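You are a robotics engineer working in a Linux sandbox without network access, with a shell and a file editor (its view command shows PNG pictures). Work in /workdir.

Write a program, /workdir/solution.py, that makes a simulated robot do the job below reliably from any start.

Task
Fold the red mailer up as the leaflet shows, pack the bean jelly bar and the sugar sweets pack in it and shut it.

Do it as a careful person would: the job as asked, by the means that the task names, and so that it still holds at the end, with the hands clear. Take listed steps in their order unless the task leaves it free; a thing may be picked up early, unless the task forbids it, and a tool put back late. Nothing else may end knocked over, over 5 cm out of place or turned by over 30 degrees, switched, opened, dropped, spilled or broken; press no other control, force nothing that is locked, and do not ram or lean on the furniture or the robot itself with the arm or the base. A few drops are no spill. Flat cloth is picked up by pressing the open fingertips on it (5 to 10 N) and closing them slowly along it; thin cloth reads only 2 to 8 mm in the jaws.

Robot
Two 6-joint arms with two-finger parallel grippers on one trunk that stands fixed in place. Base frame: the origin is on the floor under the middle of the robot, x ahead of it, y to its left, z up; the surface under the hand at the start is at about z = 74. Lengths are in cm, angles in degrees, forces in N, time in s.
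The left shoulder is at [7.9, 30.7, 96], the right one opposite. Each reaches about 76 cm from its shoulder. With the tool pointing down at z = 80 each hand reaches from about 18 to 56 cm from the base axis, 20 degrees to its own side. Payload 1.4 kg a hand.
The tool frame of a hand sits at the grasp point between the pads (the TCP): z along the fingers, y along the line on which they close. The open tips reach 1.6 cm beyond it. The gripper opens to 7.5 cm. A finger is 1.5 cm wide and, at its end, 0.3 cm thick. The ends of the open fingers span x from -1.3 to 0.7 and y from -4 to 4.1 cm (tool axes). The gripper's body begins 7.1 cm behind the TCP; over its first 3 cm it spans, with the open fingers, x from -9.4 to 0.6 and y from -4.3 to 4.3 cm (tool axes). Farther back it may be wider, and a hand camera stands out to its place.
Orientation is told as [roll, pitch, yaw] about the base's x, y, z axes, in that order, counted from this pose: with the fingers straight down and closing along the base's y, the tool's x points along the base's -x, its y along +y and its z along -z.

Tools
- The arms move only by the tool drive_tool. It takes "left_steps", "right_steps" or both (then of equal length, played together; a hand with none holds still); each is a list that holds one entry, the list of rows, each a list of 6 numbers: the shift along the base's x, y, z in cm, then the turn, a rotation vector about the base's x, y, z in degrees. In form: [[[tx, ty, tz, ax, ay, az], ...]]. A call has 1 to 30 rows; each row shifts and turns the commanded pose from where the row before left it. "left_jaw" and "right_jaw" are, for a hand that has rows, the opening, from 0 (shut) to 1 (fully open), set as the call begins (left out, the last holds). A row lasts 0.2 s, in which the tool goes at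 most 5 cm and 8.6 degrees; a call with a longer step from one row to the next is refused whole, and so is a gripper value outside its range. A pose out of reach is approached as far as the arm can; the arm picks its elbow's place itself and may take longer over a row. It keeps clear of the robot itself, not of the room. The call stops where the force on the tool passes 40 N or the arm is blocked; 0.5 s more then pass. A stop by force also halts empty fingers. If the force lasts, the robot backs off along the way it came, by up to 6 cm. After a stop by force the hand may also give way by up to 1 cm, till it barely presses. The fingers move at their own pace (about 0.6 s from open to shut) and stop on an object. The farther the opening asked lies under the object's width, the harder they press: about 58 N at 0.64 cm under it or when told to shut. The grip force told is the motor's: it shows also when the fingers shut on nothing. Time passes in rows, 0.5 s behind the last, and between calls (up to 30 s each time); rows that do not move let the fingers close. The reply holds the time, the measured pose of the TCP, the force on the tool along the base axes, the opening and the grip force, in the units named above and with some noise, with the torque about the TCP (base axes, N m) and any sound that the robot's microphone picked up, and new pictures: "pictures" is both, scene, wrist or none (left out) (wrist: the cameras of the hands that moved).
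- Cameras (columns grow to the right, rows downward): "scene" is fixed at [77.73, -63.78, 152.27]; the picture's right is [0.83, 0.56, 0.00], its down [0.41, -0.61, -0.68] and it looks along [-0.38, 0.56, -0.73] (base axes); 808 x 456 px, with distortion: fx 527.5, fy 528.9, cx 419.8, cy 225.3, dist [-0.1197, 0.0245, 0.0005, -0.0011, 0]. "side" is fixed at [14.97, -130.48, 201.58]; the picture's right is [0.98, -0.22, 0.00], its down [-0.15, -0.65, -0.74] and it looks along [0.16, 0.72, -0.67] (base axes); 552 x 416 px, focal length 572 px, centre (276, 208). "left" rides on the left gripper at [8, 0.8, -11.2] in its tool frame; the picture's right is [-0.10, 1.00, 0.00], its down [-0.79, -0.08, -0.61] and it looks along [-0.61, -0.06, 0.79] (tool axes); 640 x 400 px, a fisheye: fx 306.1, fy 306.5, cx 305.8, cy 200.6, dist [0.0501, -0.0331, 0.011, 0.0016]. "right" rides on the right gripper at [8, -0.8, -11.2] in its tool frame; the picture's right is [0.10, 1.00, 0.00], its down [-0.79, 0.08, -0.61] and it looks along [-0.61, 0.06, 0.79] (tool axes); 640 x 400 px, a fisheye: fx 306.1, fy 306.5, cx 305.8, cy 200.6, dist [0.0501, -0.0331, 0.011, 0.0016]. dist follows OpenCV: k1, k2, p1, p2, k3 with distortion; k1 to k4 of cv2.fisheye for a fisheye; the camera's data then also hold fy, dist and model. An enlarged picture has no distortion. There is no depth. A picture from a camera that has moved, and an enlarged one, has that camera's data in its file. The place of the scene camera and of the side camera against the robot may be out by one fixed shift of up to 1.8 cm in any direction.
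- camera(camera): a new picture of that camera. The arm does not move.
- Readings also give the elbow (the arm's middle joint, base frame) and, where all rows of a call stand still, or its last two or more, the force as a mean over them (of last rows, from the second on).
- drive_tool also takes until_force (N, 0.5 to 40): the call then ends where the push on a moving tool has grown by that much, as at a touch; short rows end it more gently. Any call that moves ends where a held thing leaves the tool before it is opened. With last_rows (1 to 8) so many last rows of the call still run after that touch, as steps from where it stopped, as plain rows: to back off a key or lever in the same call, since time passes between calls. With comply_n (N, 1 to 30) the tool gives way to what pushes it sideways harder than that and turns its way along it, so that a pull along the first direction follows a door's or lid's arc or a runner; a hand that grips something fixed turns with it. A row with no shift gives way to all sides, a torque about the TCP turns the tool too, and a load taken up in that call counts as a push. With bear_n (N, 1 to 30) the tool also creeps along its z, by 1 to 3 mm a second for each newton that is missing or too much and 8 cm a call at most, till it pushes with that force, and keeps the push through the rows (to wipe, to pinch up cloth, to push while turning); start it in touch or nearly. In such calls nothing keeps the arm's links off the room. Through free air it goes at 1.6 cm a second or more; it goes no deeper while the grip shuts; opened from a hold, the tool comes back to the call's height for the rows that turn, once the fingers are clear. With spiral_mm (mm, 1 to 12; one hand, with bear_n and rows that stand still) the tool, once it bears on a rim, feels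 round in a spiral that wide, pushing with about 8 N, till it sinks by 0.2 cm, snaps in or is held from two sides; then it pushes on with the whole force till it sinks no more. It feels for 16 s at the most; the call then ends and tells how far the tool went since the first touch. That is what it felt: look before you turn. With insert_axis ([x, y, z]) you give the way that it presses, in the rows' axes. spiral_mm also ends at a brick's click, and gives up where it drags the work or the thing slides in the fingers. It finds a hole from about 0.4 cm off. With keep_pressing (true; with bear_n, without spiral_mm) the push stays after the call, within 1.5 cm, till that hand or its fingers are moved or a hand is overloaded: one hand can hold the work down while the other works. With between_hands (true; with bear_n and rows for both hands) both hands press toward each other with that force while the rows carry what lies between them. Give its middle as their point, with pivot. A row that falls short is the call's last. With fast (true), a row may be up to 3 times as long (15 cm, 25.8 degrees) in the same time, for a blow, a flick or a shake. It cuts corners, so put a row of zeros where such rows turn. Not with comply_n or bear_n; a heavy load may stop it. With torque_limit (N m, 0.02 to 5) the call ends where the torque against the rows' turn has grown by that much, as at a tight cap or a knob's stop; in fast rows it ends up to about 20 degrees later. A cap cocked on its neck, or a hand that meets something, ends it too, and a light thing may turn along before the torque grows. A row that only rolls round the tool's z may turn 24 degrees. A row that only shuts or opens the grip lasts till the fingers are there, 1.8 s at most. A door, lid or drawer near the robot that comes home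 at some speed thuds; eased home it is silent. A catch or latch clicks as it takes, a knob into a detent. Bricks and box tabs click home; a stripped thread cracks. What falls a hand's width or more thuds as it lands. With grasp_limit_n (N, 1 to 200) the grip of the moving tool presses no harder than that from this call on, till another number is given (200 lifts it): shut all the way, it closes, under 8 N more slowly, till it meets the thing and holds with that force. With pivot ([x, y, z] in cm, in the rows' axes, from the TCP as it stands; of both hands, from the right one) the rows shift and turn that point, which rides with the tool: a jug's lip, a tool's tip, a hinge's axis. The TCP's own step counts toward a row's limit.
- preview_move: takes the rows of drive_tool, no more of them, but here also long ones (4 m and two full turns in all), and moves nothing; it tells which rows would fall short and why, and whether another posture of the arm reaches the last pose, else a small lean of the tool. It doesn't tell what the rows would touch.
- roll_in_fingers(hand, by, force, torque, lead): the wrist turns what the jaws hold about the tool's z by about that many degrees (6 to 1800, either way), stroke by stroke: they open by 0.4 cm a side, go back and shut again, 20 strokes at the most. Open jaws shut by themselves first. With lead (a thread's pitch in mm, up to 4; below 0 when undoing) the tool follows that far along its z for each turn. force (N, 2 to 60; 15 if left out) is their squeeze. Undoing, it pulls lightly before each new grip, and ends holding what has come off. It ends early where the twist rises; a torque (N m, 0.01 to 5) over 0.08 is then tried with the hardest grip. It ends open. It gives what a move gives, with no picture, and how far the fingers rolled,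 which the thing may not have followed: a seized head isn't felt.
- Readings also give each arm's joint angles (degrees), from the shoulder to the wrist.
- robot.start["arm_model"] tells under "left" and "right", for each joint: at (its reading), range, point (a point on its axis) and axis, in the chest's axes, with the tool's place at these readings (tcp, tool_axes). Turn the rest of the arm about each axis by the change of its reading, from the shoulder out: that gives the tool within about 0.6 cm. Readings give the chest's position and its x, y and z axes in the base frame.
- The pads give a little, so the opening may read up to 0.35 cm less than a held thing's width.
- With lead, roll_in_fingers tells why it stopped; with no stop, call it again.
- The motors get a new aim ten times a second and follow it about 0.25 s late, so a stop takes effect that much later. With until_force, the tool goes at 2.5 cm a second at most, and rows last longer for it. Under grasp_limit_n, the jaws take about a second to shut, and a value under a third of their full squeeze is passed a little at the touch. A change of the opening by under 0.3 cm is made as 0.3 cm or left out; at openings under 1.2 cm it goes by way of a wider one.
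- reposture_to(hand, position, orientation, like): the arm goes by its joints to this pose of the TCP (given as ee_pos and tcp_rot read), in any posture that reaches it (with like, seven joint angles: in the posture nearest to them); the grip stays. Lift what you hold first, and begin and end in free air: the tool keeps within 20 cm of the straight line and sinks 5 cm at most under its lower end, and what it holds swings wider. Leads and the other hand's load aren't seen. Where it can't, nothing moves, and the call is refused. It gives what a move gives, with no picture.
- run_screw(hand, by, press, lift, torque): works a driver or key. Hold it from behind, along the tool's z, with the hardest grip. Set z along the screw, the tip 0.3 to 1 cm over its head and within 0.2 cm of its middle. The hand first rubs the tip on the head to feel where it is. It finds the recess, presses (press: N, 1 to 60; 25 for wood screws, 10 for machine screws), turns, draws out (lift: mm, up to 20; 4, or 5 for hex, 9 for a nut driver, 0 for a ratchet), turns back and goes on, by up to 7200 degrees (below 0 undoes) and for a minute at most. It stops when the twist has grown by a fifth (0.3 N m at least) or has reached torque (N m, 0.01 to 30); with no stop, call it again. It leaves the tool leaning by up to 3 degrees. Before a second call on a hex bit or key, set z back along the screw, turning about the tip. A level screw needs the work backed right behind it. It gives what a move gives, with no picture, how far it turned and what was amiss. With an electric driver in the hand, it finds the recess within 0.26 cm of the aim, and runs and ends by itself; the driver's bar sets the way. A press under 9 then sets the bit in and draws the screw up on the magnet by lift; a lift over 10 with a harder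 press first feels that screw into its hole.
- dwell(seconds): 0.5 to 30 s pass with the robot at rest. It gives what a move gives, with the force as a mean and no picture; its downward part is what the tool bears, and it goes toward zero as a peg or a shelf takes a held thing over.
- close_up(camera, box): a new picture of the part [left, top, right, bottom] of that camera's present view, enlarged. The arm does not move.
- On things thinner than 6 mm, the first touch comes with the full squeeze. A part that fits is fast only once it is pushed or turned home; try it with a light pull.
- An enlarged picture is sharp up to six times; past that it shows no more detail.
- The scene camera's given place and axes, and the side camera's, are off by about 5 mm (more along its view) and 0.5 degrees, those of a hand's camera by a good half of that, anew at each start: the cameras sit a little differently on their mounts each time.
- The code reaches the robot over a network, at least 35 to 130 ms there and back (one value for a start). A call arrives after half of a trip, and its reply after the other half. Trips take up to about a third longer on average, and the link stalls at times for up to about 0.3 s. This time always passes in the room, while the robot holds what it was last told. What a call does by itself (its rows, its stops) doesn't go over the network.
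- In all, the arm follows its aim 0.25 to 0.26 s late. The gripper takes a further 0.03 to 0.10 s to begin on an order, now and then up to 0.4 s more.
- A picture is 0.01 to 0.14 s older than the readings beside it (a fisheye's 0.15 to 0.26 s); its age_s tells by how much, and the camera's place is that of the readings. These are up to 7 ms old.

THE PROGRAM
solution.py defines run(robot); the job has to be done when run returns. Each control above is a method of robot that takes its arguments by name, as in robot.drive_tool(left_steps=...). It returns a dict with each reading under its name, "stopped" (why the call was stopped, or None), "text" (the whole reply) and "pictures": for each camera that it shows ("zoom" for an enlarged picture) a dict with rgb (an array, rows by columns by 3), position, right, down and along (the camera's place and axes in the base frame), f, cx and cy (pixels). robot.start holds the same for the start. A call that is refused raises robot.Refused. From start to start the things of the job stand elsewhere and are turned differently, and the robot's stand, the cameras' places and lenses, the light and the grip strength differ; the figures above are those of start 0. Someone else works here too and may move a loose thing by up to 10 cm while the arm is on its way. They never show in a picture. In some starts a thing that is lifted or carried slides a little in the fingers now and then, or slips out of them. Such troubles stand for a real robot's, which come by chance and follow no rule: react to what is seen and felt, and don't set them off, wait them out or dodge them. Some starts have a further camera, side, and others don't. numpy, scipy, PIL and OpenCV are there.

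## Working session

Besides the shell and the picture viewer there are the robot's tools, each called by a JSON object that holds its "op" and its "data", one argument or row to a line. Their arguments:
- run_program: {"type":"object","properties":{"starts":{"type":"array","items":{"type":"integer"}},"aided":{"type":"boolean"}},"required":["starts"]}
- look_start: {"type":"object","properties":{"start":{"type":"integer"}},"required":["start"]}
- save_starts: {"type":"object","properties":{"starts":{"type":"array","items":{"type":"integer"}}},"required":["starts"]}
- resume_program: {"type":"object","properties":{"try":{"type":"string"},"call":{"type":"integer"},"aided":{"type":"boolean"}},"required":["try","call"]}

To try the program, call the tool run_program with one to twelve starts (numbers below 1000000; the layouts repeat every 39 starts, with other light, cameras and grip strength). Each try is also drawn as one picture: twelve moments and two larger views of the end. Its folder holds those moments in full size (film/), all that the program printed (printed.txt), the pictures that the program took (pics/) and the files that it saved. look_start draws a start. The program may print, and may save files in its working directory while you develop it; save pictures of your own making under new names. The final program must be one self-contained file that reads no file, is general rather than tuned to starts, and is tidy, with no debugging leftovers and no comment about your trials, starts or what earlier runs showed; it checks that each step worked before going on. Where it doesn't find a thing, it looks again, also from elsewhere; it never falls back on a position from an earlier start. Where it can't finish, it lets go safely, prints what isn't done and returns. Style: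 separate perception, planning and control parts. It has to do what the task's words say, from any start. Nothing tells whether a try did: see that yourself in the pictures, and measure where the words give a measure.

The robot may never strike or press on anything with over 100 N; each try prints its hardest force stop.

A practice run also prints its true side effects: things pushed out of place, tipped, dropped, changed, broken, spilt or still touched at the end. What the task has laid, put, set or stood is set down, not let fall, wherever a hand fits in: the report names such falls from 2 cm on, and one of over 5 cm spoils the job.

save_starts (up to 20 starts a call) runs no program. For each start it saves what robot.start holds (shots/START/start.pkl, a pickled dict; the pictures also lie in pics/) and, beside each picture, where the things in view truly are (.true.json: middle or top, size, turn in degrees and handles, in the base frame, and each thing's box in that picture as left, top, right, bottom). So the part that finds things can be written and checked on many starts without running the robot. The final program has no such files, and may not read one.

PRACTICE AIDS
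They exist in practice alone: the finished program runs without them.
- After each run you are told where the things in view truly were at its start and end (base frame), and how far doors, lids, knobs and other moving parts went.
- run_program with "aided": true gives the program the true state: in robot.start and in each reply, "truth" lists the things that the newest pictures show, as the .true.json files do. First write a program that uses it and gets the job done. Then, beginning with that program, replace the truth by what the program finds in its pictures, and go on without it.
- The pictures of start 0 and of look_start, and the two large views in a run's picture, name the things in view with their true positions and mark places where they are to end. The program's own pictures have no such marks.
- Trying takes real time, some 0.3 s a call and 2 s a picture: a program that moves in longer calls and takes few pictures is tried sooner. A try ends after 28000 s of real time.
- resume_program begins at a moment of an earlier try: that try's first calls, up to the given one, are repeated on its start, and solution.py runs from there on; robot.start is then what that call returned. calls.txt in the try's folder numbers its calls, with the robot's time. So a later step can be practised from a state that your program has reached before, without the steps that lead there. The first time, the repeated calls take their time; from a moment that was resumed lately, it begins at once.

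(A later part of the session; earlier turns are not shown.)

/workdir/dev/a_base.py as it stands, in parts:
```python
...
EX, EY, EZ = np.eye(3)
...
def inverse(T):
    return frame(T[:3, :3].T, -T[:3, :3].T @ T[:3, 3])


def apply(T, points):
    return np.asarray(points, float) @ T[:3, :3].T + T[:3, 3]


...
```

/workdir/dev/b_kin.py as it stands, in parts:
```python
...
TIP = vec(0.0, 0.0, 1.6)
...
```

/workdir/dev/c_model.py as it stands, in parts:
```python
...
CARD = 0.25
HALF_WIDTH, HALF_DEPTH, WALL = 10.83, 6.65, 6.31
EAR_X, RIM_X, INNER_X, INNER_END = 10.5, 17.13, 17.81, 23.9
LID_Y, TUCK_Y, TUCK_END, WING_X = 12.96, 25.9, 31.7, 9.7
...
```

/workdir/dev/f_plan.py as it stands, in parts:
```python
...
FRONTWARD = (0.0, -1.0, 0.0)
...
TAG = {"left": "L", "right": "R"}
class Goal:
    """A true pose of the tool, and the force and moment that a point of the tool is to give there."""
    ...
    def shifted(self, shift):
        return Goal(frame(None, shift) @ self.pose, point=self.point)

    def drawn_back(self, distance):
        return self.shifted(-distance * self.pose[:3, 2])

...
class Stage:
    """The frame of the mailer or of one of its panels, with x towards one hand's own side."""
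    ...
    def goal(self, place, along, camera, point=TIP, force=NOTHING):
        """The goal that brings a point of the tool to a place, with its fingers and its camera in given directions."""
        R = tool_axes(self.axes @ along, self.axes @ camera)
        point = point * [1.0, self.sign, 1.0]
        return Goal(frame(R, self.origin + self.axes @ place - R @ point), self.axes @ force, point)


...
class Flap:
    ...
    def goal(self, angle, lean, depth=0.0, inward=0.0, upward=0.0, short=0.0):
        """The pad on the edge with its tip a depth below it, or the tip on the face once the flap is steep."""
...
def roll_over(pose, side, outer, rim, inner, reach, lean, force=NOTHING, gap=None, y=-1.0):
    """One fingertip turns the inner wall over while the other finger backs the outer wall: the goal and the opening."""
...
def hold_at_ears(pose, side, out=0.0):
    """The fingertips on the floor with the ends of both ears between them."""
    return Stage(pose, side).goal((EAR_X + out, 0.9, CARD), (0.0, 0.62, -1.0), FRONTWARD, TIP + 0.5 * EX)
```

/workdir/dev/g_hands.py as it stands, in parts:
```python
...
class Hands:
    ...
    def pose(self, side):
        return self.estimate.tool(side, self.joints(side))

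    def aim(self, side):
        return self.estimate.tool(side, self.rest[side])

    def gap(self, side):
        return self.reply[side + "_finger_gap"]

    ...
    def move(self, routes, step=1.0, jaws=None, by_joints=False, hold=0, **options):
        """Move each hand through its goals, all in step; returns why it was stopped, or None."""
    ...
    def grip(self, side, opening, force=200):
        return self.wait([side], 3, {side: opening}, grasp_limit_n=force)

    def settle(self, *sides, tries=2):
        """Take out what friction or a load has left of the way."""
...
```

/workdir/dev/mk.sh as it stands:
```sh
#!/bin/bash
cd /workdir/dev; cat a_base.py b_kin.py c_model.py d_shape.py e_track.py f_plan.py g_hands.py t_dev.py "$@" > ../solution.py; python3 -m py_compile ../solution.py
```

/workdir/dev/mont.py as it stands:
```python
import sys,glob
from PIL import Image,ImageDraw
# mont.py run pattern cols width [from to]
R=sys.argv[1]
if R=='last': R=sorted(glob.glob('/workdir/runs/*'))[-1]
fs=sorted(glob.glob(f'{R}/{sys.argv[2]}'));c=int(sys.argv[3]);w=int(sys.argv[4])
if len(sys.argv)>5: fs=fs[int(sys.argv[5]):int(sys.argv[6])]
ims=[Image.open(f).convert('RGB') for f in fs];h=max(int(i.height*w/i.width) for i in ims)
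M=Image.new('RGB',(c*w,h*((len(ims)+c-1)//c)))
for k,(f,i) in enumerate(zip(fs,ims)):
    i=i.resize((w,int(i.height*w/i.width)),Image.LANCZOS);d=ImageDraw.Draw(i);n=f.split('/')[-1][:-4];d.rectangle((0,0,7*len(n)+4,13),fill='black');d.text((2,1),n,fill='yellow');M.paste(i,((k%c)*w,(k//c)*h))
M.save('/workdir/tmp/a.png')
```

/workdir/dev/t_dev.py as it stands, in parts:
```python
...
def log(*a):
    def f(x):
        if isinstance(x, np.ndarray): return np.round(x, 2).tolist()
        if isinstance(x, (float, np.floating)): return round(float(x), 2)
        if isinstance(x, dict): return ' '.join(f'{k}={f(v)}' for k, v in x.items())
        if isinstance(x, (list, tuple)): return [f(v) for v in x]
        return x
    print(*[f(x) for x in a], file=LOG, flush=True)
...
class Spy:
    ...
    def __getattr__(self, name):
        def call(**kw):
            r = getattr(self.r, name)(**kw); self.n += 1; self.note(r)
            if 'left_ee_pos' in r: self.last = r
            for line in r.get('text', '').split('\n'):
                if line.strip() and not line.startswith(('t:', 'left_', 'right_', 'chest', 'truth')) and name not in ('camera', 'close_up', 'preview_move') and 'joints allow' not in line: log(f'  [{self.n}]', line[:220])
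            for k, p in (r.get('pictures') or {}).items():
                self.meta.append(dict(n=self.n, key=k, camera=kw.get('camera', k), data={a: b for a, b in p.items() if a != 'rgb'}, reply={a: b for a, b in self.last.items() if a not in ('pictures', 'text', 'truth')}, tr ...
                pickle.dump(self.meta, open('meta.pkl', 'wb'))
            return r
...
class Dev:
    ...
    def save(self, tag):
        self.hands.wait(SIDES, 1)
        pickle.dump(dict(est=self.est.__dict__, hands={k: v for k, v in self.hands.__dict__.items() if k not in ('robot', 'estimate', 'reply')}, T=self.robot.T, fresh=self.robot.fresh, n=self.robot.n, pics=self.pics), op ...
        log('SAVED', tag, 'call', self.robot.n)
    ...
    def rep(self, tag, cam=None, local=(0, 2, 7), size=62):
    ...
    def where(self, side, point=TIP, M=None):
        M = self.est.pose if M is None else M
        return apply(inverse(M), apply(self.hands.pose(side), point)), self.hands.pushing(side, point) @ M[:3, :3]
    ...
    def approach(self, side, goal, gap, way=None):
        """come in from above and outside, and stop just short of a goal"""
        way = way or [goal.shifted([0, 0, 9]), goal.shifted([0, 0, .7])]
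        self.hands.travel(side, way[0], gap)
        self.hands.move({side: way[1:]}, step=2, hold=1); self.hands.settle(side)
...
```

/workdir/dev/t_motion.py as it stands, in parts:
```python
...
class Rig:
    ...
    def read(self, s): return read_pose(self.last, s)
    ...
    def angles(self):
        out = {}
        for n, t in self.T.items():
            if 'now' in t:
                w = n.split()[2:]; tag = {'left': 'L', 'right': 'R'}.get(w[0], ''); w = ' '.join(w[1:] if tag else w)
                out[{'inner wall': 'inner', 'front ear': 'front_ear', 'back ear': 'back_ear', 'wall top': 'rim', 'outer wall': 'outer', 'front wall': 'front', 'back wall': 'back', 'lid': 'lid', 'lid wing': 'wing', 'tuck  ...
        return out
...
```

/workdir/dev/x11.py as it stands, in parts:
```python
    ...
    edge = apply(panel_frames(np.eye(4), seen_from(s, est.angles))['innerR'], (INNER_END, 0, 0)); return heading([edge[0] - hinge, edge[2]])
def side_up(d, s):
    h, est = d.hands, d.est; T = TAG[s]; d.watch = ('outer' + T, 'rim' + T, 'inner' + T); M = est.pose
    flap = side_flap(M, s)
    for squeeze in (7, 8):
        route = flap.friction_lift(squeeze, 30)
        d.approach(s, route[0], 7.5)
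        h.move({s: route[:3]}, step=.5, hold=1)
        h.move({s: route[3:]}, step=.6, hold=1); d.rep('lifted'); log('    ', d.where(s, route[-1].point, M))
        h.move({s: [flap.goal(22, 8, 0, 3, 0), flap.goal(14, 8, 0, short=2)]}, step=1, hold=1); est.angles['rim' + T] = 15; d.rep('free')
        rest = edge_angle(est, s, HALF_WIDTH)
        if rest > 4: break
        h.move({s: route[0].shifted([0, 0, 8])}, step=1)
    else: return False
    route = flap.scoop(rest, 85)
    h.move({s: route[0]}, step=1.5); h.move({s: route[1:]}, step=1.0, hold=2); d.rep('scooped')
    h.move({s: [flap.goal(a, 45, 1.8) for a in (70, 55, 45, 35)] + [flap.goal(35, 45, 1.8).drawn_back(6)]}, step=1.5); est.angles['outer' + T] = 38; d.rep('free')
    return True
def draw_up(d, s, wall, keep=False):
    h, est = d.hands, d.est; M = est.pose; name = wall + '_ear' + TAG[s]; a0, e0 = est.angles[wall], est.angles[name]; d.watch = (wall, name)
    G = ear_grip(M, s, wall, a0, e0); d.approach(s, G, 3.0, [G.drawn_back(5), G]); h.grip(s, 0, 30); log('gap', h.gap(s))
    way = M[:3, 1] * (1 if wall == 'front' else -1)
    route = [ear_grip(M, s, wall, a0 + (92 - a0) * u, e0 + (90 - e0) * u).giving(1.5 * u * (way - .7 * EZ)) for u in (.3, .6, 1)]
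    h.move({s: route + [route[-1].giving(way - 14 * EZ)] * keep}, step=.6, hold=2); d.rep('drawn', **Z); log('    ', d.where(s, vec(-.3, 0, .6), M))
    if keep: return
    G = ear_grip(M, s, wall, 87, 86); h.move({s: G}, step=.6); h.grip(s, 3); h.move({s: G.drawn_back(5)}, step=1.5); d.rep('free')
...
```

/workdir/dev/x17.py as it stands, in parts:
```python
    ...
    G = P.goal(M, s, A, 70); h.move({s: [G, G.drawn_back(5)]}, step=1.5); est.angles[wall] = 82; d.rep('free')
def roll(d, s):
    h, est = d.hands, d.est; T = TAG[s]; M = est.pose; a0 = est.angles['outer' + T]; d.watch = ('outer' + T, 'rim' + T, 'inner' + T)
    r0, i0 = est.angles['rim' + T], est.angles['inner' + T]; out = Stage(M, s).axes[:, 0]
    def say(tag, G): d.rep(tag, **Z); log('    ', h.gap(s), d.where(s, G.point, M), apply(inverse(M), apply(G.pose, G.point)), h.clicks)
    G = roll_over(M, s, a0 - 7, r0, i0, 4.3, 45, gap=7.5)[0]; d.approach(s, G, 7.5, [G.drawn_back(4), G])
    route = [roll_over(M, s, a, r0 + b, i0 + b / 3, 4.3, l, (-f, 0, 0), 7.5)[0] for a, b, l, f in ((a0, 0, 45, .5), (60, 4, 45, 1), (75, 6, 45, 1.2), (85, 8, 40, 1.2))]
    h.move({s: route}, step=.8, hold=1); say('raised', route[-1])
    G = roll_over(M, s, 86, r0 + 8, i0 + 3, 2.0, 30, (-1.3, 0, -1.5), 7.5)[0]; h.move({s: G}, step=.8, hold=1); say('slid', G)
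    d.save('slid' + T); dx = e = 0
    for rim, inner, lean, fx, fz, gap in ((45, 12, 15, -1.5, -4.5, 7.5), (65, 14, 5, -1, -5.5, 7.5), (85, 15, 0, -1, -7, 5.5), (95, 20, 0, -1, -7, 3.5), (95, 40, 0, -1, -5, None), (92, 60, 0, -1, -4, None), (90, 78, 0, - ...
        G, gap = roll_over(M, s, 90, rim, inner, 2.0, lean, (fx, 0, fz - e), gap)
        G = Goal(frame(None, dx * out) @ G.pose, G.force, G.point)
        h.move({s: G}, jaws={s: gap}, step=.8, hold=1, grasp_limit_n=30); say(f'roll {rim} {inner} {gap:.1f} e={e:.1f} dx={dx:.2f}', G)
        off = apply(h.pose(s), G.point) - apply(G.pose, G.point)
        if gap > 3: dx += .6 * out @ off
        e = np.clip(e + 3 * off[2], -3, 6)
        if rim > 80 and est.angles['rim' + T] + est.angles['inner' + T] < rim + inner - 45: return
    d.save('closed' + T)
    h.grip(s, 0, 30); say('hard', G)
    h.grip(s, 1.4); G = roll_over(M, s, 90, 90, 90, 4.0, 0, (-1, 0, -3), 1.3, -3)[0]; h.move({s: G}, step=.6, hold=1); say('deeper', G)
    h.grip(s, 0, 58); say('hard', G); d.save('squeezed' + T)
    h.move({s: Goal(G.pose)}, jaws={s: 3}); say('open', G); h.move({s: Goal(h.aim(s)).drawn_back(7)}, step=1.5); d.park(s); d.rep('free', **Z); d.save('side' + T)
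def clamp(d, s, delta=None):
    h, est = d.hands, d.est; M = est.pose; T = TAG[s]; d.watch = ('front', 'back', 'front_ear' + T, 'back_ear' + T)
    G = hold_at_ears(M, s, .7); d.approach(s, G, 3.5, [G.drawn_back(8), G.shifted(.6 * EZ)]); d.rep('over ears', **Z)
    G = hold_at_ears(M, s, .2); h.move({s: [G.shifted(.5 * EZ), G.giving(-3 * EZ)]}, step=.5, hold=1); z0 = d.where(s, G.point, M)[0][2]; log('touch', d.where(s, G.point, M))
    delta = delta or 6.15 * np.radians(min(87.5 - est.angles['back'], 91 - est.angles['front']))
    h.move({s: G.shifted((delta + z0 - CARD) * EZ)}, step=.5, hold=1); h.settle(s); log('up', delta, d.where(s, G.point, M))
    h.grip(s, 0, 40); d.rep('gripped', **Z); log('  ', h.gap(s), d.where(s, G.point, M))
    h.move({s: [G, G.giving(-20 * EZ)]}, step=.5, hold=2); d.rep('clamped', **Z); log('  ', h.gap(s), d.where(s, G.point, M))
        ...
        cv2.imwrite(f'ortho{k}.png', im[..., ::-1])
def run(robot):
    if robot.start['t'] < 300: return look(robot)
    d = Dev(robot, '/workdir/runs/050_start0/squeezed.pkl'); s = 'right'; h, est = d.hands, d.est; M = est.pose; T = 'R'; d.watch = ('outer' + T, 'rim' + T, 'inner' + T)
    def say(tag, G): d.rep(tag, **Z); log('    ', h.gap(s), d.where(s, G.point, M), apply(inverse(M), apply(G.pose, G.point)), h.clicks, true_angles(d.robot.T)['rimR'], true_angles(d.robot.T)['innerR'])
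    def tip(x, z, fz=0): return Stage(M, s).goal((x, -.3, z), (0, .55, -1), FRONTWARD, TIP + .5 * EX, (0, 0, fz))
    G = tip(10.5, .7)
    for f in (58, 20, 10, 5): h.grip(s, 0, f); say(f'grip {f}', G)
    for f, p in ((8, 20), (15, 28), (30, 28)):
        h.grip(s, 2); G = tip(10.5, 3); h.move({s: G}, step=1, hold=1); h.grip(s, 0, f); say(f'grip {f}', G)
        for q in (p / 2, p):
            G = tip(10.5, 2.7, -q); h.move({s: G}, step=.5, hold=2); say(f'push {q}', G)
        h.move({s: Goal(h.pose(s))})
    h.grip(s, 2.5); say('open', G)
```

{"op": "resume_program", "data": {
  "try": "019_start0",
  "call": 57,
  "aided": true
}}

```text
start 0: the program ran to its end; ended at 95 s after 8 calls; force stops 0; side effects: none; picture: runs/052_start0/film.png
truly, at the start (base frame, cm): red mailer middle [33.7, -12.4, 74.1], turned -80.0 degrees; bean jelly bar middle [48.9, 19.3, 74.9], turned 72.0 degrees; red mailer inside top [34.1, -12.3, 74.3], turned -80.0 degrees; sugar sweets pack middle [55.3, -33.0, 74.9], turned 94.0 degrees; red mailer right inner wall middle [37.3, -33.0, 74.1], turned to 0.0 degrees (shut 90.0, open 0.0); red mailer right front ear middle [26.5, -27.4, 74.1], turned to -0.0 degrees (shut 90.0, open 0.0); red mailer right wall top middle [36.7, -29.6, 74.1], turned to 0.0 degrees (shut 90.0, open 0.0); red mailer right outer wall middle [36.1, -26.2, 74.1], turned to 0.0 degrees (shut 90.0, open 0.0); red mailer left inner wall middle [30.0, 8.2, 74.1], turned to 0.0 degrees (shut 90.0, open 0.0); red mailer left wall top middle [30.6, 4.8, 74.1], turned to 0.0 degrees (shut 90.0, open 0.0); red mailer right back ear middle [45.5, -24.0, 74.1], turned to 0.0 degrees (shut 90.0, open 0.0); red mailer left outer wall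 middle [31.2, 1.4, 74.1], turned to 0.0 degrees (shut 90.0, open 0.0); red mailer left back ear middle [40.9, 2.5, 74.1], turned to 0.0 degrees (shut 90.0, open 0.0); red mailer front wall middle [24.0, -14.1, 74.1], turned to 0.0 degrees (shut 90.0, open 0.0)
truly, at the end (base frame, cm): red mailer middle [33.6, -10.1, 74.1], turned -63.0 degrees; bean jelly bar middle [48.1, 20.9, 74.9], turned 63.0 degrees; red mailer inside top [34.0, -9.9, 74.3], turned -63.0 degrees; sugar sweets pack middle [55.3, -33.0, 74.9], turned 94.0 degrees; red mailer right front ear middle [31.1, -26.5, 74.2], turned to 0.0 degrees (shut 90.0, open 0.0); red mailer right outer wall middle [40.0, -22.6, 74.2], turned to 0.0 degrees (shut 90.0, open 0.0); red mailer right wall top middle [41.6, -25.7, 74.2], turned to -0.0 degrees (shut 90.0, open 0.0); red mailer right inner wall middle [43.1, -28.7, 74.2], turned to -0.0 degrees (shut 90.0, open 0.0); red mailer right back ear middle [48.4, -17.7, 74.2], turned to 0.0 degrees (shut 90.0, open 0.0); red mailer front wall middle [24.9, -14.6, 74.2], turned to 0.0 degrees (shut 90.0, open 0.0); red mailer back wall middle [42.4, -5.6, 74.2], turned to 0.0 degrees (shut 90.0, open 0.0); red mailer right lid wing middle [56.6, -11.9, 74.2], turned to 0.0 degrees (shut 90.0, open 0.0); red mailer lid middle [50.9, -1.3, 74.2], turned to -0.0 degrees (shut 90.0, open 0.0); red mailer left front ear middle [18.9, -2.5, 74.2], turned to 0.0 degrees (shut 90.0, open 0.0); red mailer left outer wall middle [27.2, 2.3, 74.2], turned to 0.0 degrees (shut 90.0, open 0.0); red mailer left inner wall middle [24.1, 8.5, 74.2], turned to 0.0 degrees (shut 90.0, open 0.0)
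truly, parts that move: red mailer right inner wall turns from 90 (shut) to 0 (open) degrees: 0 at the start, 0 to 0 on the way, -0 at the end; red mailer right front ear turns from 90 (shut) to 0 (open) degrees: -0 at the start, -0 to -0 on the way, 0 at the end; red mailer right wall top turns from 90 (shut) to 0 (open) degrees: 0 at the start, 0 to 0 on the way, -0 at the end; red mailer right outer wall turns from 90 (shut) to 0 (open) degrees: 0 at the start, 0 to 0 on the way, 0 at the end; red mailer left inner wall turns from 90 (shut) to 0 (open) degrees: 0 at the start, 0 to 0 on the way, 0 at the end; red mailer left wall top turns from 90 (shut) to 0 (open) degrees: 0 at the start, 0 to 0 on the way, 0 at the end; red mailer right back ear turns from 90 (shut) to 0 (open) degrees: 0 at the start, 0 to 0 on the way, 0 at the end; red mailer left outer wall turns from 90 (shut) to 0 (open) degrees: 0 at the start, 0 to 0 on the way, 0 at the end
```

{"op": "resume_program", "data": {
  "try": "050_start0",
  "call": 329,
  "aided": true
}}

```text
start 0: the program ran to its end; ended at 726 s after 37 calls; force stops 0; side effects: gift is still touched; gift left front ear is still touched; gift left back ear is still touched; gift left side is still touched; picture: runs/053_start0/film.png
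truly, at the start (base frame, cm): red mailer middle [33.7, -12.4, 74.1], turned -80.0 degrees; bean jelly bar middle [48.9, 19.3, 74.9], turned 72.0 degrees; red mailer inside top [34.1, -12.3, 74.3], turned -80.0 degrees; sugar sweets pack middle [55.3, -33.0, 74.9], turned 94.0 degrees; red mailer right inner wall middle [37.3, -33.0, 74.1], turned to 0.0 degrees (shut 90.0, open 0.0); red mailer right front ear middle [26.5, -27.4, 74.1], turned to -0.0 degrees (shut 90.0, open 0.0); red mailer right wall top middle [36.7, -29.6, 74.1], turned to 0.0 degrees (shut 90.0, open 0.0); red mailer right outer wall middle [36.1, -26.2, 74.1], turned to 0.0 degrees (shut 90.0, open 0.0); red mailer left inner wall middle [30.0, 8.2, 74.1], turned to 0.0 degrees (shut 90.0, open 0.0); red mailer left wall top middle [30.6, 4.8, 74.1], turned to 0.0 degrees (shut 90.0, open 0.0); red mailer right back ear middle [45.5, -24.0, 74.1], turned to 0.0 degrees (shut 90.0, open 0.0); red mailer left outer wall middle [31.2, 1.4, 74.1], turned to 0.0 degrees (shut 90.0, open 0.0); red mailer left back ear middle [40.9, 2.5, 74.1], turned to 0.0 degrees (shut 90.0, open 0.0); red mailer front wall middle [24.0, -14.1, 74.1], turned to 0.0 degrees (shut 90.0, open 0.0)
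truly, at the end (base frame, cm): red mailer middle [40.4, -0.6, 74.1], turned -86.0 degrees; bean jelly bar middle [51.7, 27.9, 74.9], turned 86.0 degrees; sugar sweets pack middle [55.3, -33.0, 74.9], turned 94.0 degrees; red mailer right outer wall middle [41.0, -11.5, 77.3], turned to 89.6 degrees (shut 90.0, open 0.0); red mailer right front ear middle [37.2, -11.4, 77.4], turned to 89.6 degrees (shut 90.0, open 0.0); red mailer right inner wall middle [41.0, -10.8, 77.5], turned to 98.3 degrees (shut 90.0, open 0.0); red mailer right wall top middle [41.0, -11.1, 80.5], turned to 80.9 degrees (shut 90.0, open 0.0); red mailer left outer wall middle [39.5, 13.3, 74.2], turned to 0.0 degrees (shut 90.0, open 0.0); red mailer left back ear middle [43.5, 10.2, 77.4], turned to 86.7 degrees (shut 90.0, open 0.0); red mailer left front ear middle [35.8, 9.8, 77.4], turned to 85.9 degrees (shut 90.0, open 0.0); red mailer right back ear middle [44.9, -10.9, 77.4], turned to 89.6 degrees (shut 90.0, open 0.0); red mailer left wall top middle [39.3, 16.8, 74.2], turned to -0.0 degrees (shut 90.0, open 0.0); red mailer left inner wall middle [39.0, 20.2, 74.2], turned to 0.1 degrees (shut 90.0, open 0.0); red mailer front wall middle [33.5, -1.1, 77.3], turned to 86.4 degrees (shut 90.0, open 0.0); red mailer right lid wing middle [47.5, -12.3, 87.1], turned to 1.3 degrees (shut 90.0, open 0.0); red mailer left lid wing middle [45.9, 11.8, 87.1], turned to 1.3 degrees (shut 90.0, open 0.0)
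truly, parts that move: red mailer right inner wall turns from 90 (shut) to 0 (open) degrees: 0 at the start, 0 to 110.8 on the way, 98.3 at the end; red mailer right front ear turns from 90 (shut) to 0 (open) degrees: -0 at the start, -0 to 90 on the way, 89.6 at the end; red mailer right wall top turns from 90 (shut) to 0 (open) degrees: 0 at the start, 0 to 81 on the way, 80.9 at the end; red mailer right outer wall turns from 90 (shut) to 0 (open) degrees: 0 at the start, 0 to 90.4 on the way, 89.6 at the end; red mailer left inner wall turns from 90 (shut) to 0 (open) degrees: 0 at the start, 0 to 0.1 on the way, 0.1 at the end; red mailer left wall top turns from 90 (shut) to 0 (open) degrees: 0 at the start, 0 to 0 on the way, -0 at the end; red mailer right back ear turns from 90 (shut) to 0 (open) degrees: 0 at the start, 0 to 90 on the way, 89.6 at the end; red mailer left outer wall turns from 90 (shut) to 0 (open) degrees: 0 at the start, 0 to 0 on the way, 0 at the end
```

```bash
cd /workdir; cat runs/052_start0/log.txt runs/053_start0/log.txt; python3 dev/mont.py runs/052_start0 'ortho*.png' 2 800
```

```text
  [58] right hand out of reach, approached as far as the arm can: row 6 (row 6: joint 4 at its end (1 is at the shoulder); short by 1.5 cm and 4.0 degrees)
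[[228, 213]]
[[34, 32], [226, 213]]
  [62] right hand out of reach, approached as far as the arm can: row 1 (row 1: joint 4 at its end (1 is at the shoulder); short by 3.4 cm and 5.0 degrees)
[[225, 211]]
[[32, 27], [225, 211]]
[331] grip 58: [40.4, -0.6, 74.0, 3.7, 0.0] front=86.0 back=86.2 lid=9.4 front_earR=89.6 back_earR=89.6 outerR=90.0 rimR=69.3 innerR=110.8 front_earL=86.1 back_earL=86.8
     0.84 [[10.67, -0.69, 0.62], [-0.05, 0.49, -1.12]] [10.5, -0.3, 0.7] 0 69.3 110.8
[333] grip 20: [40.4, -0.6, 74.0, 3.7, 0.0] 
     0.84 [[10.66, -0.69, 0.62], [0.01, 0.4, -0.76]] [10.5, -0.3, 0.7] 0 69.3 110.8
[335] grip 10: [40.4, -0.6, 74.0, 3.7, 0.0] 
     0.84 [[10.68, -0.69, 0.62], [0.0, 0.38, -0.69]] [10.5, -0.3, 0.7] 0 69.3 110.8
[337] grip 5: [40.4, -0.6, 74.0, 3.7, 0.0] 
     0.84 [[10.67, -0.7, 0.62], [0.01, 0.36, -0.61]] [10.5, -0.3, 0.7] 0 69.3 110.8
[341] grip 8: [40.4, -0.6, 74.0, 3.7, 0.0] innerR=109.3
     1.0 [[10.61, -0.62, 2.78], [0.16, 0.38, 0.46]] [10.5, -0.3, 3.0] 0 69.3 109.3
[343] push 10.0: [40.4, -0.6, 74.0, 3.7, 0.0] 
     1.0 [[10.76, -0.71, 2.4], [0.16, -0.36, -7.36]] [10.5, -0.3, 2.7] 0 69.4 109.3
[345] push 20: [40.4, -0.6, 74.0, 3.7, 0.0] 
     1.03 [[10.81, -1.09, 0.96], [0.86, -2.85, -9.92]] [10.5, -0.3, 2.7] 0 69.4 109.4
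[350] grip 15: [40.3, -0.7, 74.0, 3.6, 0.0] 
     0.89 [[10.58, -0.69, 2.91], [-0.07, 0.81, -0.99]] [10.5, -0.3, 3.0] 0 70.1 110.0
[352] push 14.0: [40.3, -0.7, 74.0, 3.6, 0.0] rimR=76.5 innerR=103.8
     0.92 [[10.78, -0.78, 2.77], [-0.32, 0.93, -15.76]] [10.5, -0.3, 2.7] 0 76.5 103.8
  [353] heard: click, click
[354] push 28: [40.3, -0.7, 74.0, 3.6, 0.0] rimR=80.2 innerR=100.2
     0.92 [[11.15, -1.15, 1.35], [0.13, -2.21, -21.8]] [10.5, -0.3, 2.7] 1 80.2 100.2
[359] grip 30: [40.4, -0.7, 74.0, 3.5, 0.0] 
     0.89 [[10.66, -0.68, 2.68], [0.01, 0.61, -0.15]] [10.5, -0.3, 3.0] 1 81.0 99.4
[361] push 14.0: [40.3, -0.6, 74.0, 3.6, 0.0] 
     0.89 [[10.79, -0.82, 2.64], [-0.21, 0.89, -15.46]] [10.5, -0.3, 2.7] 1 81.0 99.4
[363] push 28: [40.3, -0.6, 74.0, 3.7, 0.0] 
     0.89 [[11.21, -1.43, 2.07], [-0.06, -0.45, -25.94]] [10.5, -0.3, 2.7] 1 81.0 99.4
[366] open: [40.4, -0.7, 74.0, 3.5, 0.0] innerR=98.3
     2.48 [[11.22, -1.51, 2.13], [0.08, 0.25, -0.23]] [10.5, -0.3, 2.7] 1 80.9 98.3
```

View /workdir/tmp/a.png

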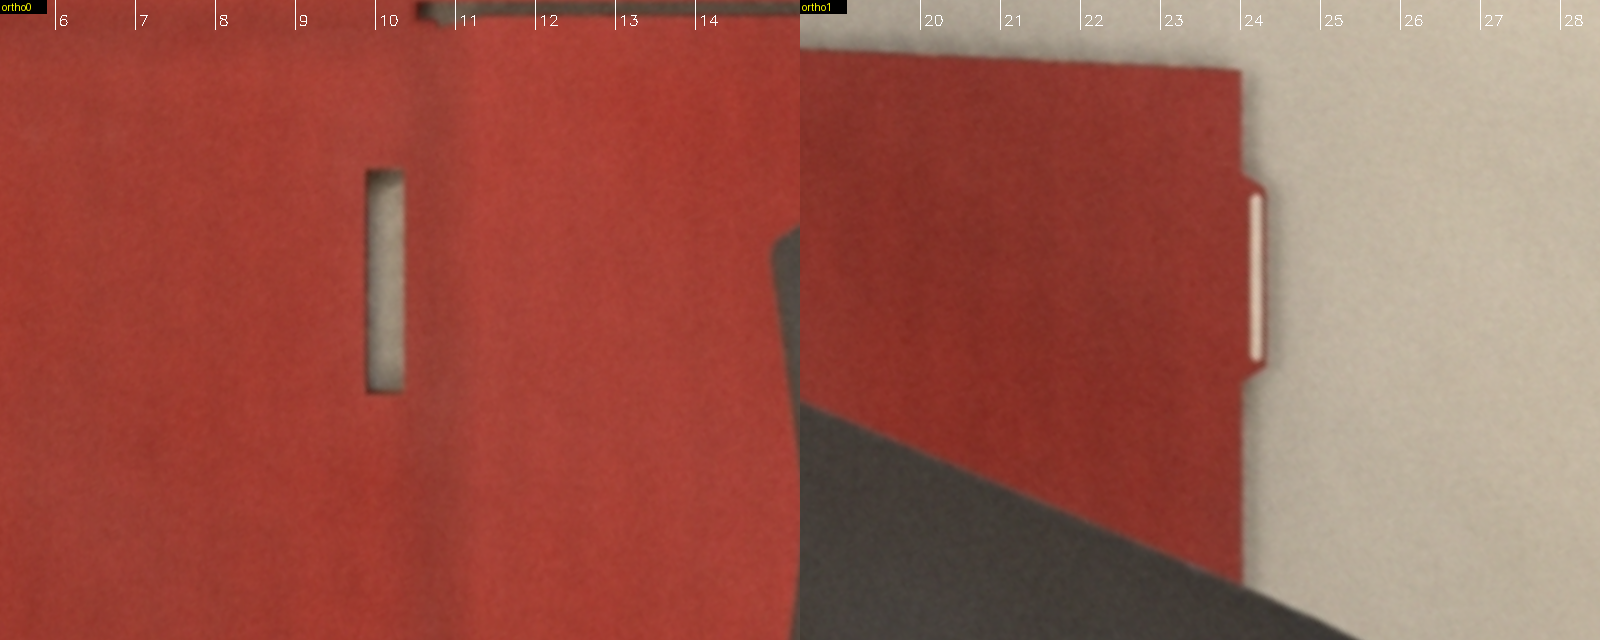

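```bash
cd /workdir; sed -i 's/17.81, 23.9$/17.81, 24.0/' dev/c_model.py; cat >> dev/f_plan.py <<'E'


def straddle(pose, side, z, gap, down=0.0, y=-0.3):
    """The fingers on both sides of a side wall, the outer one along its face, with their tips at a height."""
    place = (HALF_WIDTH + CARD / 2 - gap / 2, y, z)
    return Stage(pose, side).goal(place, (0.0, 0.55, -1.0), FRONTWARD, TIP + 0.5 * EX, -down * EZ)
E
sed -i 's/(EAR_X + out, 0.9, CARD)/(EAR_X + out, 0.5, CARD)/' dev/f_plan.py
python3 - <<'E'
s=open('/workdir/dev/x16.py').read()
s=s[:s.index('def roll(d, s)')]+s[s.index('def clamp('):s.index('def run(robot)')]
t=open('/workdir/dev/x11.py').read()
s+=t[t.index('def side_up'):t.index('def draw_up')]
s+='''def sayer(d, s):
    T = TAG[s]; h = d.hands; d.watch = ('outer' + T, 'rim' + T, 'inner' + T)
    def say(tag, G):
        M = d.est.pose; d.rep(tag, **Z); log('    ', h.gap(s), d.where(s, G.point, M), apply(inverse(M), apply(G.pose, G.point)), h.clicks, [d.est.angles[k] for k in d.watch])
    return say
def roll(d, s):
    h, est = d.hands, d.est; T = TAG[s]; M = est.pose; a0 = est.angles['outer' + T]; say = sayer(d, s)
    r0, i0 = est.angles['rim' + T], est.angles['inner' + T]
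    G = roll_over(M, s, a0 - 7, r0, i0, 4.3, 45, gap=7.5)[0]; d.approach(s, G, 7.5, [G.drawn_back(4), G])
    route = [roll_over(M, s, a, r0 + b, i0 + b / 3, 4.3, l, (-f, 0, 0), 7.5)[0] for a, b, l, f in ((a0, 0, 45, .5), (60, 4, 45, 1), (75, 6, 45, 1.2), (85, 8, 40, 1.2))]
    h.move({s: route}, step=.8, hold=1); say('raised', route[-1])
    route = [roll_over(M, s, 86, r0 + 8, i0 + 3, 2.6, 30, (-1.3, 0, -1.5), 7.5)[0], roll_over(M, s, 90, 45, 11, 2.6, 15, (-1.5, 0, -4), 7.5)[0], roll_over(M, s, 90, 68, 13, 2.6, 5, (-1, 0, -4.5), 7.5)[0]]
    h.move({s: route}, step=.8, hold=1); say('level', route[-1])
    G = roll_over(M, s, 90, 85, 15, 2.6, 0, (-.5, 0, -5), 5.5)[0]; h.move({s: G}, jaws={s: 5.5}, step=.6, hold=1); say('down', G)
    G = roll_over(M, s, 90, 90, 25, 2.6, 0, (-.5, 0, -5), 3.6)[0]; h.move({s: G}, jaws={s: 3.6}, step=.5, hold=1); say('backed', G)
    for z, f in ((3.5, 4), (1.5, 2), (.55, 0)):
        G = straddle(M, s, z, 3.3, f); h.move({s: G}, jaws={s: 3.3}, step=.6, hold=1); say(f'deep {z}', G)
    G = straddle(M, s, .55, 2.0); h.move({s: G}, jaws={s: 0}, step=.3, hold=2, grasp_limit_n=35); say('squeeze', G)
    G = straddle(M, s, .55, .9); h.move({s: G}, step=.5, hold=1); say('centred', G)
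def seat(d, s):
    h, est = d.hands, d.est; M = est.pose; say = sayer(d, s)
    for f in (16, 20):
        h.grip(s, 1.8); G = straddle(M, s, 3.5, .9); h.move({s: G}, step=1, hold=1); h.grip(s, 0, f); c = h.clicks
        G = straddle(M, s, 2.5, .9, 27); h.move({s: G}, step=.5, hold=2); say(f'seat {f}', G)
        h.move({s: Goal(h.pose(s))})
        if h.clicks > c: return True
def rim_press(d, s):
    h, est = d.hands, d.est; M = est.pose; say = sayer(d, s)
    h.grip(s, 2.2); h.move({s: [straddle(M, s, 3, .9), straddle(M, s, 7.8, .9)]}, step=1.5); G = straddle(M, s, 7.4, 1.5); h.move({s: G}, jaws={s: 0}, hold=4); h.settle(s)
    for f in (6, 14, 24):
        G = straddle(M, s, 6.55, 1.5, f); h.move({s: G}, step=.5, hold=2); say(f'press {f}', G)
    G = straddle(M, s, 8, .9); h.move({s: [straddle(M, s, 6.55, 1.5), G]}, step=1); say('off', G)
def hold_wall(d, s):
    h, M = d.hands, d.est.pose; G = straddle(M, s, 8, .9)
    h.move({s: G}, jaws={s: 3}, hold=2); h.move({s: straddle(M, s, 2.5, .9)}, step=1.5, hold=1); h.grip(s, 0, 58); G = straddle(M, s, 2.5, .9, 20); h.move({s: G}, step=.6, hold=1); sayer(d, s)('holding', G)
def run(robot):
    d = Dev(robot, '/workdir/runs/050_start0/squeezed.pkl'); h = d.hands
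    seat(d, 'right'); rim_press(d, 'right'); hold_wall(d, 'right')
    g = Goal(h.aim('left')); h.move({'left': g}); h.grip('left', 3.5); h.move({'left': [g.shifted(.7 * EZ), g.shifted(.7 * EZ).drawn_back(9)]}, step=2); d.watch = ('front', 'back'); d.rep('released'); d.save('first')
    side_up(d, 'left'); d.save('upL'); roll(d, 'left'); d.save('closedL'); seat(d, 'left'); rim_press(d, 'left'); d.save('second')
'''
open('/workdir/dev/x17.py','w').write(s)
E
dev/mk.sh x17.py
```

```text
(no output)
```

{"op": "resume_program", "data": {
  "try": "050_start0",
  "call": 329,
  "aided": true
}}

```text
start 0: the program ran to its end; ended at 839 s after 107 calls; force stops 1, the hardest at 40 N; side effects: gift right side is still touched; gift right inner is still touched; picture: runs/054_start0/film.png
truly, at the start (base frame, cm): red mailer middle [33.7, -12.4, 74.1], turned -80.0 degrees; bean jelly bar middle [48.9, 19.3, 74.9], turned 72.0 degrees; red mailer inside top [34.1, -12.3, 74.3], turned -80.0 degrees; sugar sweets pack middle [55.3, -33.0, 74.9], turned 94.0 degrees; red mailer right inner wall middle [37.3, -33.0, 74.1], turned to 0.0 degrees (shut 90.0, open 0.0); red mailer right front ear middle [26.5, -27.4, 74.1], turned to -0.0 degrees (shut 90.0, open 0.0); red mailer right wall top middle [36.7, -29.6, 74.1], turned to 0.0 degrees (shut 90.0, open 0.0); red mailer right outer wall middle [36.1, -26.2, 74.1], turned to 0.0 degrees (shut 90.0, open 0.0); red mailer left inner wall middle [30.0, 8.2, 74.1], turned to 0.0 degrees (shut 90.0, open 0.0); red mailer left wall top middle [30.6, 4.8, 74.1], turned to 0.0 degrees (shut 90.0, open 0.0); red mailer right back ear middle [45.5, -24.0, 74.1], turned to 0.0 degrees (shut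 90.0, open 0.0); red mailer left outer wall middle [31.2, 1.4, 74.1], turned to 0.0 degrees (shut 90.0, open 0.0); red mailer left back ear middle [40.9, 2.5, 74.1], turned to 0.0 degrees (shut 90.0, open 0.0); red mailer front wall middle [24.0, -14.1, 74.1], turned to 0.0 degrees (shut 90.0, open 0.0)
truly, at the end (base frame, cm): red mailer middle [41.2, -1.3, 74.2], turned -89.0 degrees; bean jelly bar middle [51.7, 27.9, 74.9], turned 86.0 degrees; red mailer inside top [41.6, -1.3, 74.3], turned -89.0 degrees; sugar sweets pack middle [55.3, -33.0, 74.9], turned 94.0 degrees; red mailer right outer wall middle [41.3, -12.1, 77.3], turned to 90.0 degrees (shut 90.0, open 0.0); red mailer right inner wall middle [41.3, -11.4, 77.3], turned to 86.5 degrees (shut 90.0, open 0.0); red mailer right front ear middle [37.6, -11.8, 77.3], turned to 89.6 degrees (shut 90.0, open 0.0); red mailer right wall top middle [41.3, -11.7, 80.4], turned to 94.0 degrees (shut 90.0, open 0.0); red mailer right back ear middle [45.1, -11.7, 77.3], turned to 89.6 degrees (shut 90.0, open 0.0); red mailer left back ear middle [45.0, 10.3, 77.3], turned to 69.4 degrees (shut 90.0, open 0.0); red mailer left front ear middle [35.4, 11.9, 77.2], turned to 23.1 degrees (shut 90.0, open 0.0); red mailer left outer wall middle [41.0, 12.7, 74.2], turned to 0.0 degrees (shut 90.0, open 0.0); red mailer left lid wing middle [51.0, 10.4, 86.6], turned to -38.6 degrees (shut 90.0, open 0.0); red mailer left wall top middle [41.0, 16.2, 74.2], turned to 0.2 degrees (shut 90.0, open 0.0); red mailer front wall middle [34.4, -1.4, 77.3], turned to 87.8 degrees (shut 90.0, open 0.0); red mailer back wall middle [48.0, -1.2, 77.3], turned to 87.8 degrees (shut 90.0, open 0.0)
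truly, parts that move: red mailer right inner wall turns from 90 (shut) to 0 (open) degrees: 0 at the start, 0 to 110.8 on the way, 86.5 at the end; red mailer right front ear turns from 90 (shut) to 0 (open) degrees: -0 at the start, -0 to 90 on the way, 89.6 at the end; red mailer right wall top turns from 90 (shut) to 0 (open) degrees: 0 at the start, 0 to 94.1 on the way, 94 at the end; red mailer right outer wall turns from 90 (shut) to 0 (open) degrees: 0 at the start, 0 to 90.4 on the way, 90 at the end; red mailer left inner wall turns from 90 (shut) to 0 (open) degrees: 0 at the start, 0 to 0.1 on the way, 0.1 at the end; red mailer left wall top turns from 90 (shut) to 0 (open) degrees: 0 at the start, 0 to 0.2 on the way, 0.2 at the end; red mailer right back ear turns from 90 (shut) to 0 (open) degrees: 0 at the start, 0 to 90 on the way, 89.6 at the end; red mailer left outer wall turns from 90 (shut) to 0 (open) degrees: 0 at the start, -0.1 to 0.1 on the way, 0 at the end
```

```bash
cd /workdir; cat runs/054_start0/log.txt
```

```text
  [333] heard: click, click
[334] seat 16: [40.4, -0.6, 74.0, 3.7, 0.0] front=86.4 back=86.2 lid=9.4 front_earR=89.6 back_earR=89.6 outerR=89.8 rimR=80.6 innerR=99.8 front_earL=85.9 back_earL=86.7
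     0.92 [[11.05, -1.12, 0.28], [0.76, -4.39, -13.51]] [10.5, -0.3, 2.5] 1 [89.8, 80.6, 99.8]
[340] press 6: [40.4, -0.6, 74.0, 3.5, 0.0] innerR=98.1
     0.0 [[10.27, -0.62, 6.81], [-0.21, 1.48, -9.17]] [10.21, -0.3, 6.55] 1 [90.4, 81.2, 98.1]
[342] press 14: [40.4, -0.7, 74.0, 3.5, 0.0] rimR=94.0 innerR=86.4
     0.0 [[10.28, -0.66, 6.66], [-0.15, 0.73, -15.27]] [10.19, -0.26, 6.55] 1 [90.4, 94.0, 86.4]
[344] press 24: [40.3, -0.7, 74.0, 3.7, 0.0] 
     0.0 [[10.67, -1.07, 6.09], [-0.11, -0.42, -21.96]] [10.17, -0.25, 6.55] 1 [90.4, 94.0, 86.4]
[346] off: [40.4, -0.6, 74.0, 3.5, 0.0] 
     0.0 [[10.64, -0.72, 7.63], [-0.18, 0.45, 0.19]] [10.47, -0.25, 8.0] 1 [89.5, 92.9, 86.4]
[351] holding: [40.4, -0.7, 74.0, 3.5, 0.0] 
     0.86 [[10.88, -0.89, 2.19], [-0.09, -0.15, -18.62]] [10.5, -0.3, 2.5] 1 [89.9, 93.1, 87.3]
[355] released: [41.4, -1.1, 74.0, -0.8, 0.0] lid=7.1 front_earL=77.0 back_earL=75.8
SAVED first call 356
[366] lifted (unseen ['rimL', 'innerL']): [41.3, -1.1, 74.0, -0.8, 0.0] wingL=-63.5
     [[-16.39, 6.51, 9.29], [0.87, -1.38, -23.3]]
[368] free: [41.4, -1.1, 74.0, -0.6, 0.0] wingL=-37.6
[379] lifted (unseen ['rimL', 'innerL']): [41.4, -1.1, 74.4, -0.8, 1.7] back=87.7 wingL=-65.3
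     [[-16.1, 6.43, 9.43], [1.36, -1.28, -23.11]]
[381] free: [41.4, -1.1, 74.0, -0.8, 0.0] wingL=-38.7
SAVED upL call 383
  [385] stops so far: 1, the hardest at 40 N
  [385] stopped in row 4 (left hand): the force on the tool passed its limit at 40 N (the readings are from after the stop); the commanded pose is now the measured one
  [386] stops so far: 1, the hardest at 40 N
  [387] stops so far: 1, the hardest at 40 N
[388] raised: [41.4, -1.2, 74.0, -0.2, 0.0] 
     7.51 [[-10.63, -1.31, 11.4], [-1.79, -1.1, 1.96]] [-11.02, -1.0, 11.37] 1 [0.0, 0.2, 0.1]
  [389] stops so far: 1, the hardest at 40 N
[390] level: [41.4, -1.2, 74.0, -0.2, 0.0] 
     7.51 [[-8.53, -2.97, 5.12], [-0.65, -0.99, 3.12]] [-7.78, -0.92, 7.21] 1 [0.0, 0.2, 0.1]
  [391] stops so far: 1, the hardest at 40 N
[392] down: [41.4, -1.2, 74.0, -0.2, 0.0] 
     5.51 [[-8.7, -3.06, 4.07], [0.03, -0.17, 0.52]] [-7.69, -0.92, 6.16] 1 [0.0, 0.2, 0.1]
  [393] stops so far: 1, the hardest at 40 N
[394] backed: [41.4, -1.2, 74.0, -0.1, 0.0] 
     3.59 [[-8.74, -2.77, 3.58], [0.37, 0.29, -1.45]] [-7.86, -0.92, 5.44] 1 [0.0, 0.2, 0.1]
  [395] stops so far: 1, the hardest at 40 N
[396] deep 3.5: [41.4, -1.2, 74.0, -0.1, 0.0] front=88.2 front_earL=80.9
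     3.29 [[-10.22, -1.86, 1.89], [0.42, 1.3, -3.56]] [-9.41, -0.16, 3.5] 1 [0.0, 0.2, 0.1]
  [397] stops so far: 1, the hardest at 40 N
[398] deep 1.5: [41.4, -1.2, 74.0, -0.1, 0.0] front_earL=84.0
     3.29 [[-9.85, -1.17, 0.55], [0.5, 1.4, -3.32]] [-9.41, -0.16, 1.5] 1 [0.0, 0.2, 0.1]
  [399] stops so far: 1, the hardest at 40 N
[400] deep 0.55: [41.4, -1.3, 74.0, -0.4, 0.0] back_earL=73.9
     3.29 [[-9.85, -1.02, 0.24], [1.12, 2.78, -4.58]] [-9.41, -0.15, 0.55] 1 [0.0, 0.2, 0.1]
  [401] stops so far: 1, the hardest at 40 N
[402] squeeze: [41.4, -1.3, 74.0, -0.2, 0.0] front_earL=93.1
     0.22 [[-10.23, -0.39, 0.28], [0.74, 1.45, -3.32]] [-10.11, -0.24, 0.55] 1 [0.0, 0.2, 0.1]
  [403] stops so far: 1, the hardest at 40 N
[404] centred: [41.4, -1.4, 74.0, -0.1, 0.0] front_earL=91.0
     0.19 [[-10.54, -0.34, 0.32], [0.06, 0.86, -1.91]] [-10.75, -0.19, 0.55] 1 [0.0, 0.2, 0.1]
  [405] stops so far: 1, the hardest at 40 N
SAVED closedL call 405
  [406] stops so far: 1, the hardest at 40 N
  [407] stops so far: 1, the hardest at 40 N
  [408] stops so far: 1, the hardest at 40 N
  [409] stops so far: 1, the hardest at 40 N
  [410] stops so far: 1, the hardest at 40 N
[411] seat 16: [41.4, -1.4, 74.0, -0.0, 0.0] front=91.3 front_earL=88.3 back_earL=69.4
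     0.27 [[-10.84, -1.37, 1.2], [-0.72, -0.54, -26.11]] [-10.5, -0.3, 2.5] 1 [0.0, 0.2, 0.1]
  [412] stops so far: 1, the hardest at 40 N
  [413] stops so far: 1, the hardest at 40 N
  [414] stops so far: 1, the hardest at 40 N
  [415] stops so far: 1, the hardest at 40 N
  [416] stops so far: 1, the hardest at 40 N
  [417] stops so far: 1, the hardest at 40 N
[418] seat 20: [41.4, -1.4, 74.0, 0.0, 0.0] 
     0.24 [[-10.93, -1.44, 1.39], [-0.56, 0.01, -26.74]] [-10.52, -0.21, 2.5] 1 [0.0, 0.2, 0.1]
  [419] stops so far: 1, the hardest at 40 N
  [420] stops so far: 1, the hardest at 40 N
  [421] stops so far: 1, the hardest at 40 N
  [422] stops so far: 1, the hardest at 40 N
  [423] stops so far: 1, the hardest at 40 N
  [424] stops so far: 1, the hardest at 40 N
  [425] stops so far: 1, the hardest at 40 N
[426] press 6: [41.4, -1.4, 74.0, 0.0, 0.0] front_earL=69.3
     0.0 [[-11.3, -2.42, 4.39], [0.08, 0.37, -1.76]] [-10.2, -0.3, 6.55] 1 [0.0, 0.2, 0.1]
  [427] stops so far: 1, the hardest at 40 N
[428] press 14: [41.4, -1.4, 74.0, 0.0, 0.0] front_earL=4.2
     0.0 [[-12.76, -4.91, 2.36], [-0.39, -1.04, 0.32]] [-10.2, -0.27, 6.55] 1 [0.0, 0.2, 0.1]
  [429] stops so far: 1, the hardest at 40 N
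[430] press 24: [41.2, -1.3, 74.0, 0.8, 0.0] front=87.8 front_earL=-1.1
     0.0 [[-13.13, -5.97, 1.62], [-1.62, -2.06, -8.18]] [-10.19, -0.26, 6.55] 1 [0.0, 0.2, 0.1]
  [431] stops so far: 1, the hardest at 40 N
[435] off (unseen ['innerL']): [41.2, -1.3, 74.0, 0.7, 0.0] front_earL=23.1
     0.0 [[-10.31, -0.19, 7.59], [-0.0, 0.52, -0.68]] [-10.39, 0.01, 8.0] 1 [0.0, 0.2, 0.1]
  [436] stops so far: 1, the hardest at 40 N
SAVED second call 436
```

```bash
cd /workdir; sed -i "s/'chest', 'truth'))/'chest', 'truth', 'stops so far'))/" dev/t_dev.py; python3 dev/mont.py last 'pics/*zoom.png' 4 400 5 9; sed -n '356,367p' runs/054_start0/calls.txt | cut -c1-200
```

```text
356 722.4 s drive_tool
357 725.1 s drive_tool
358 726.9 s drive_tool
359 727.9 s drive_tool
360 728.9 s drive_tool
361 732.9 s drive_tool
362 736.9 s drive_tool
363 737.0 s close_up
364 737.1 s camera
365 737.2 s camera
366 737.2 s camera
367 739.9 s drive_tool
```

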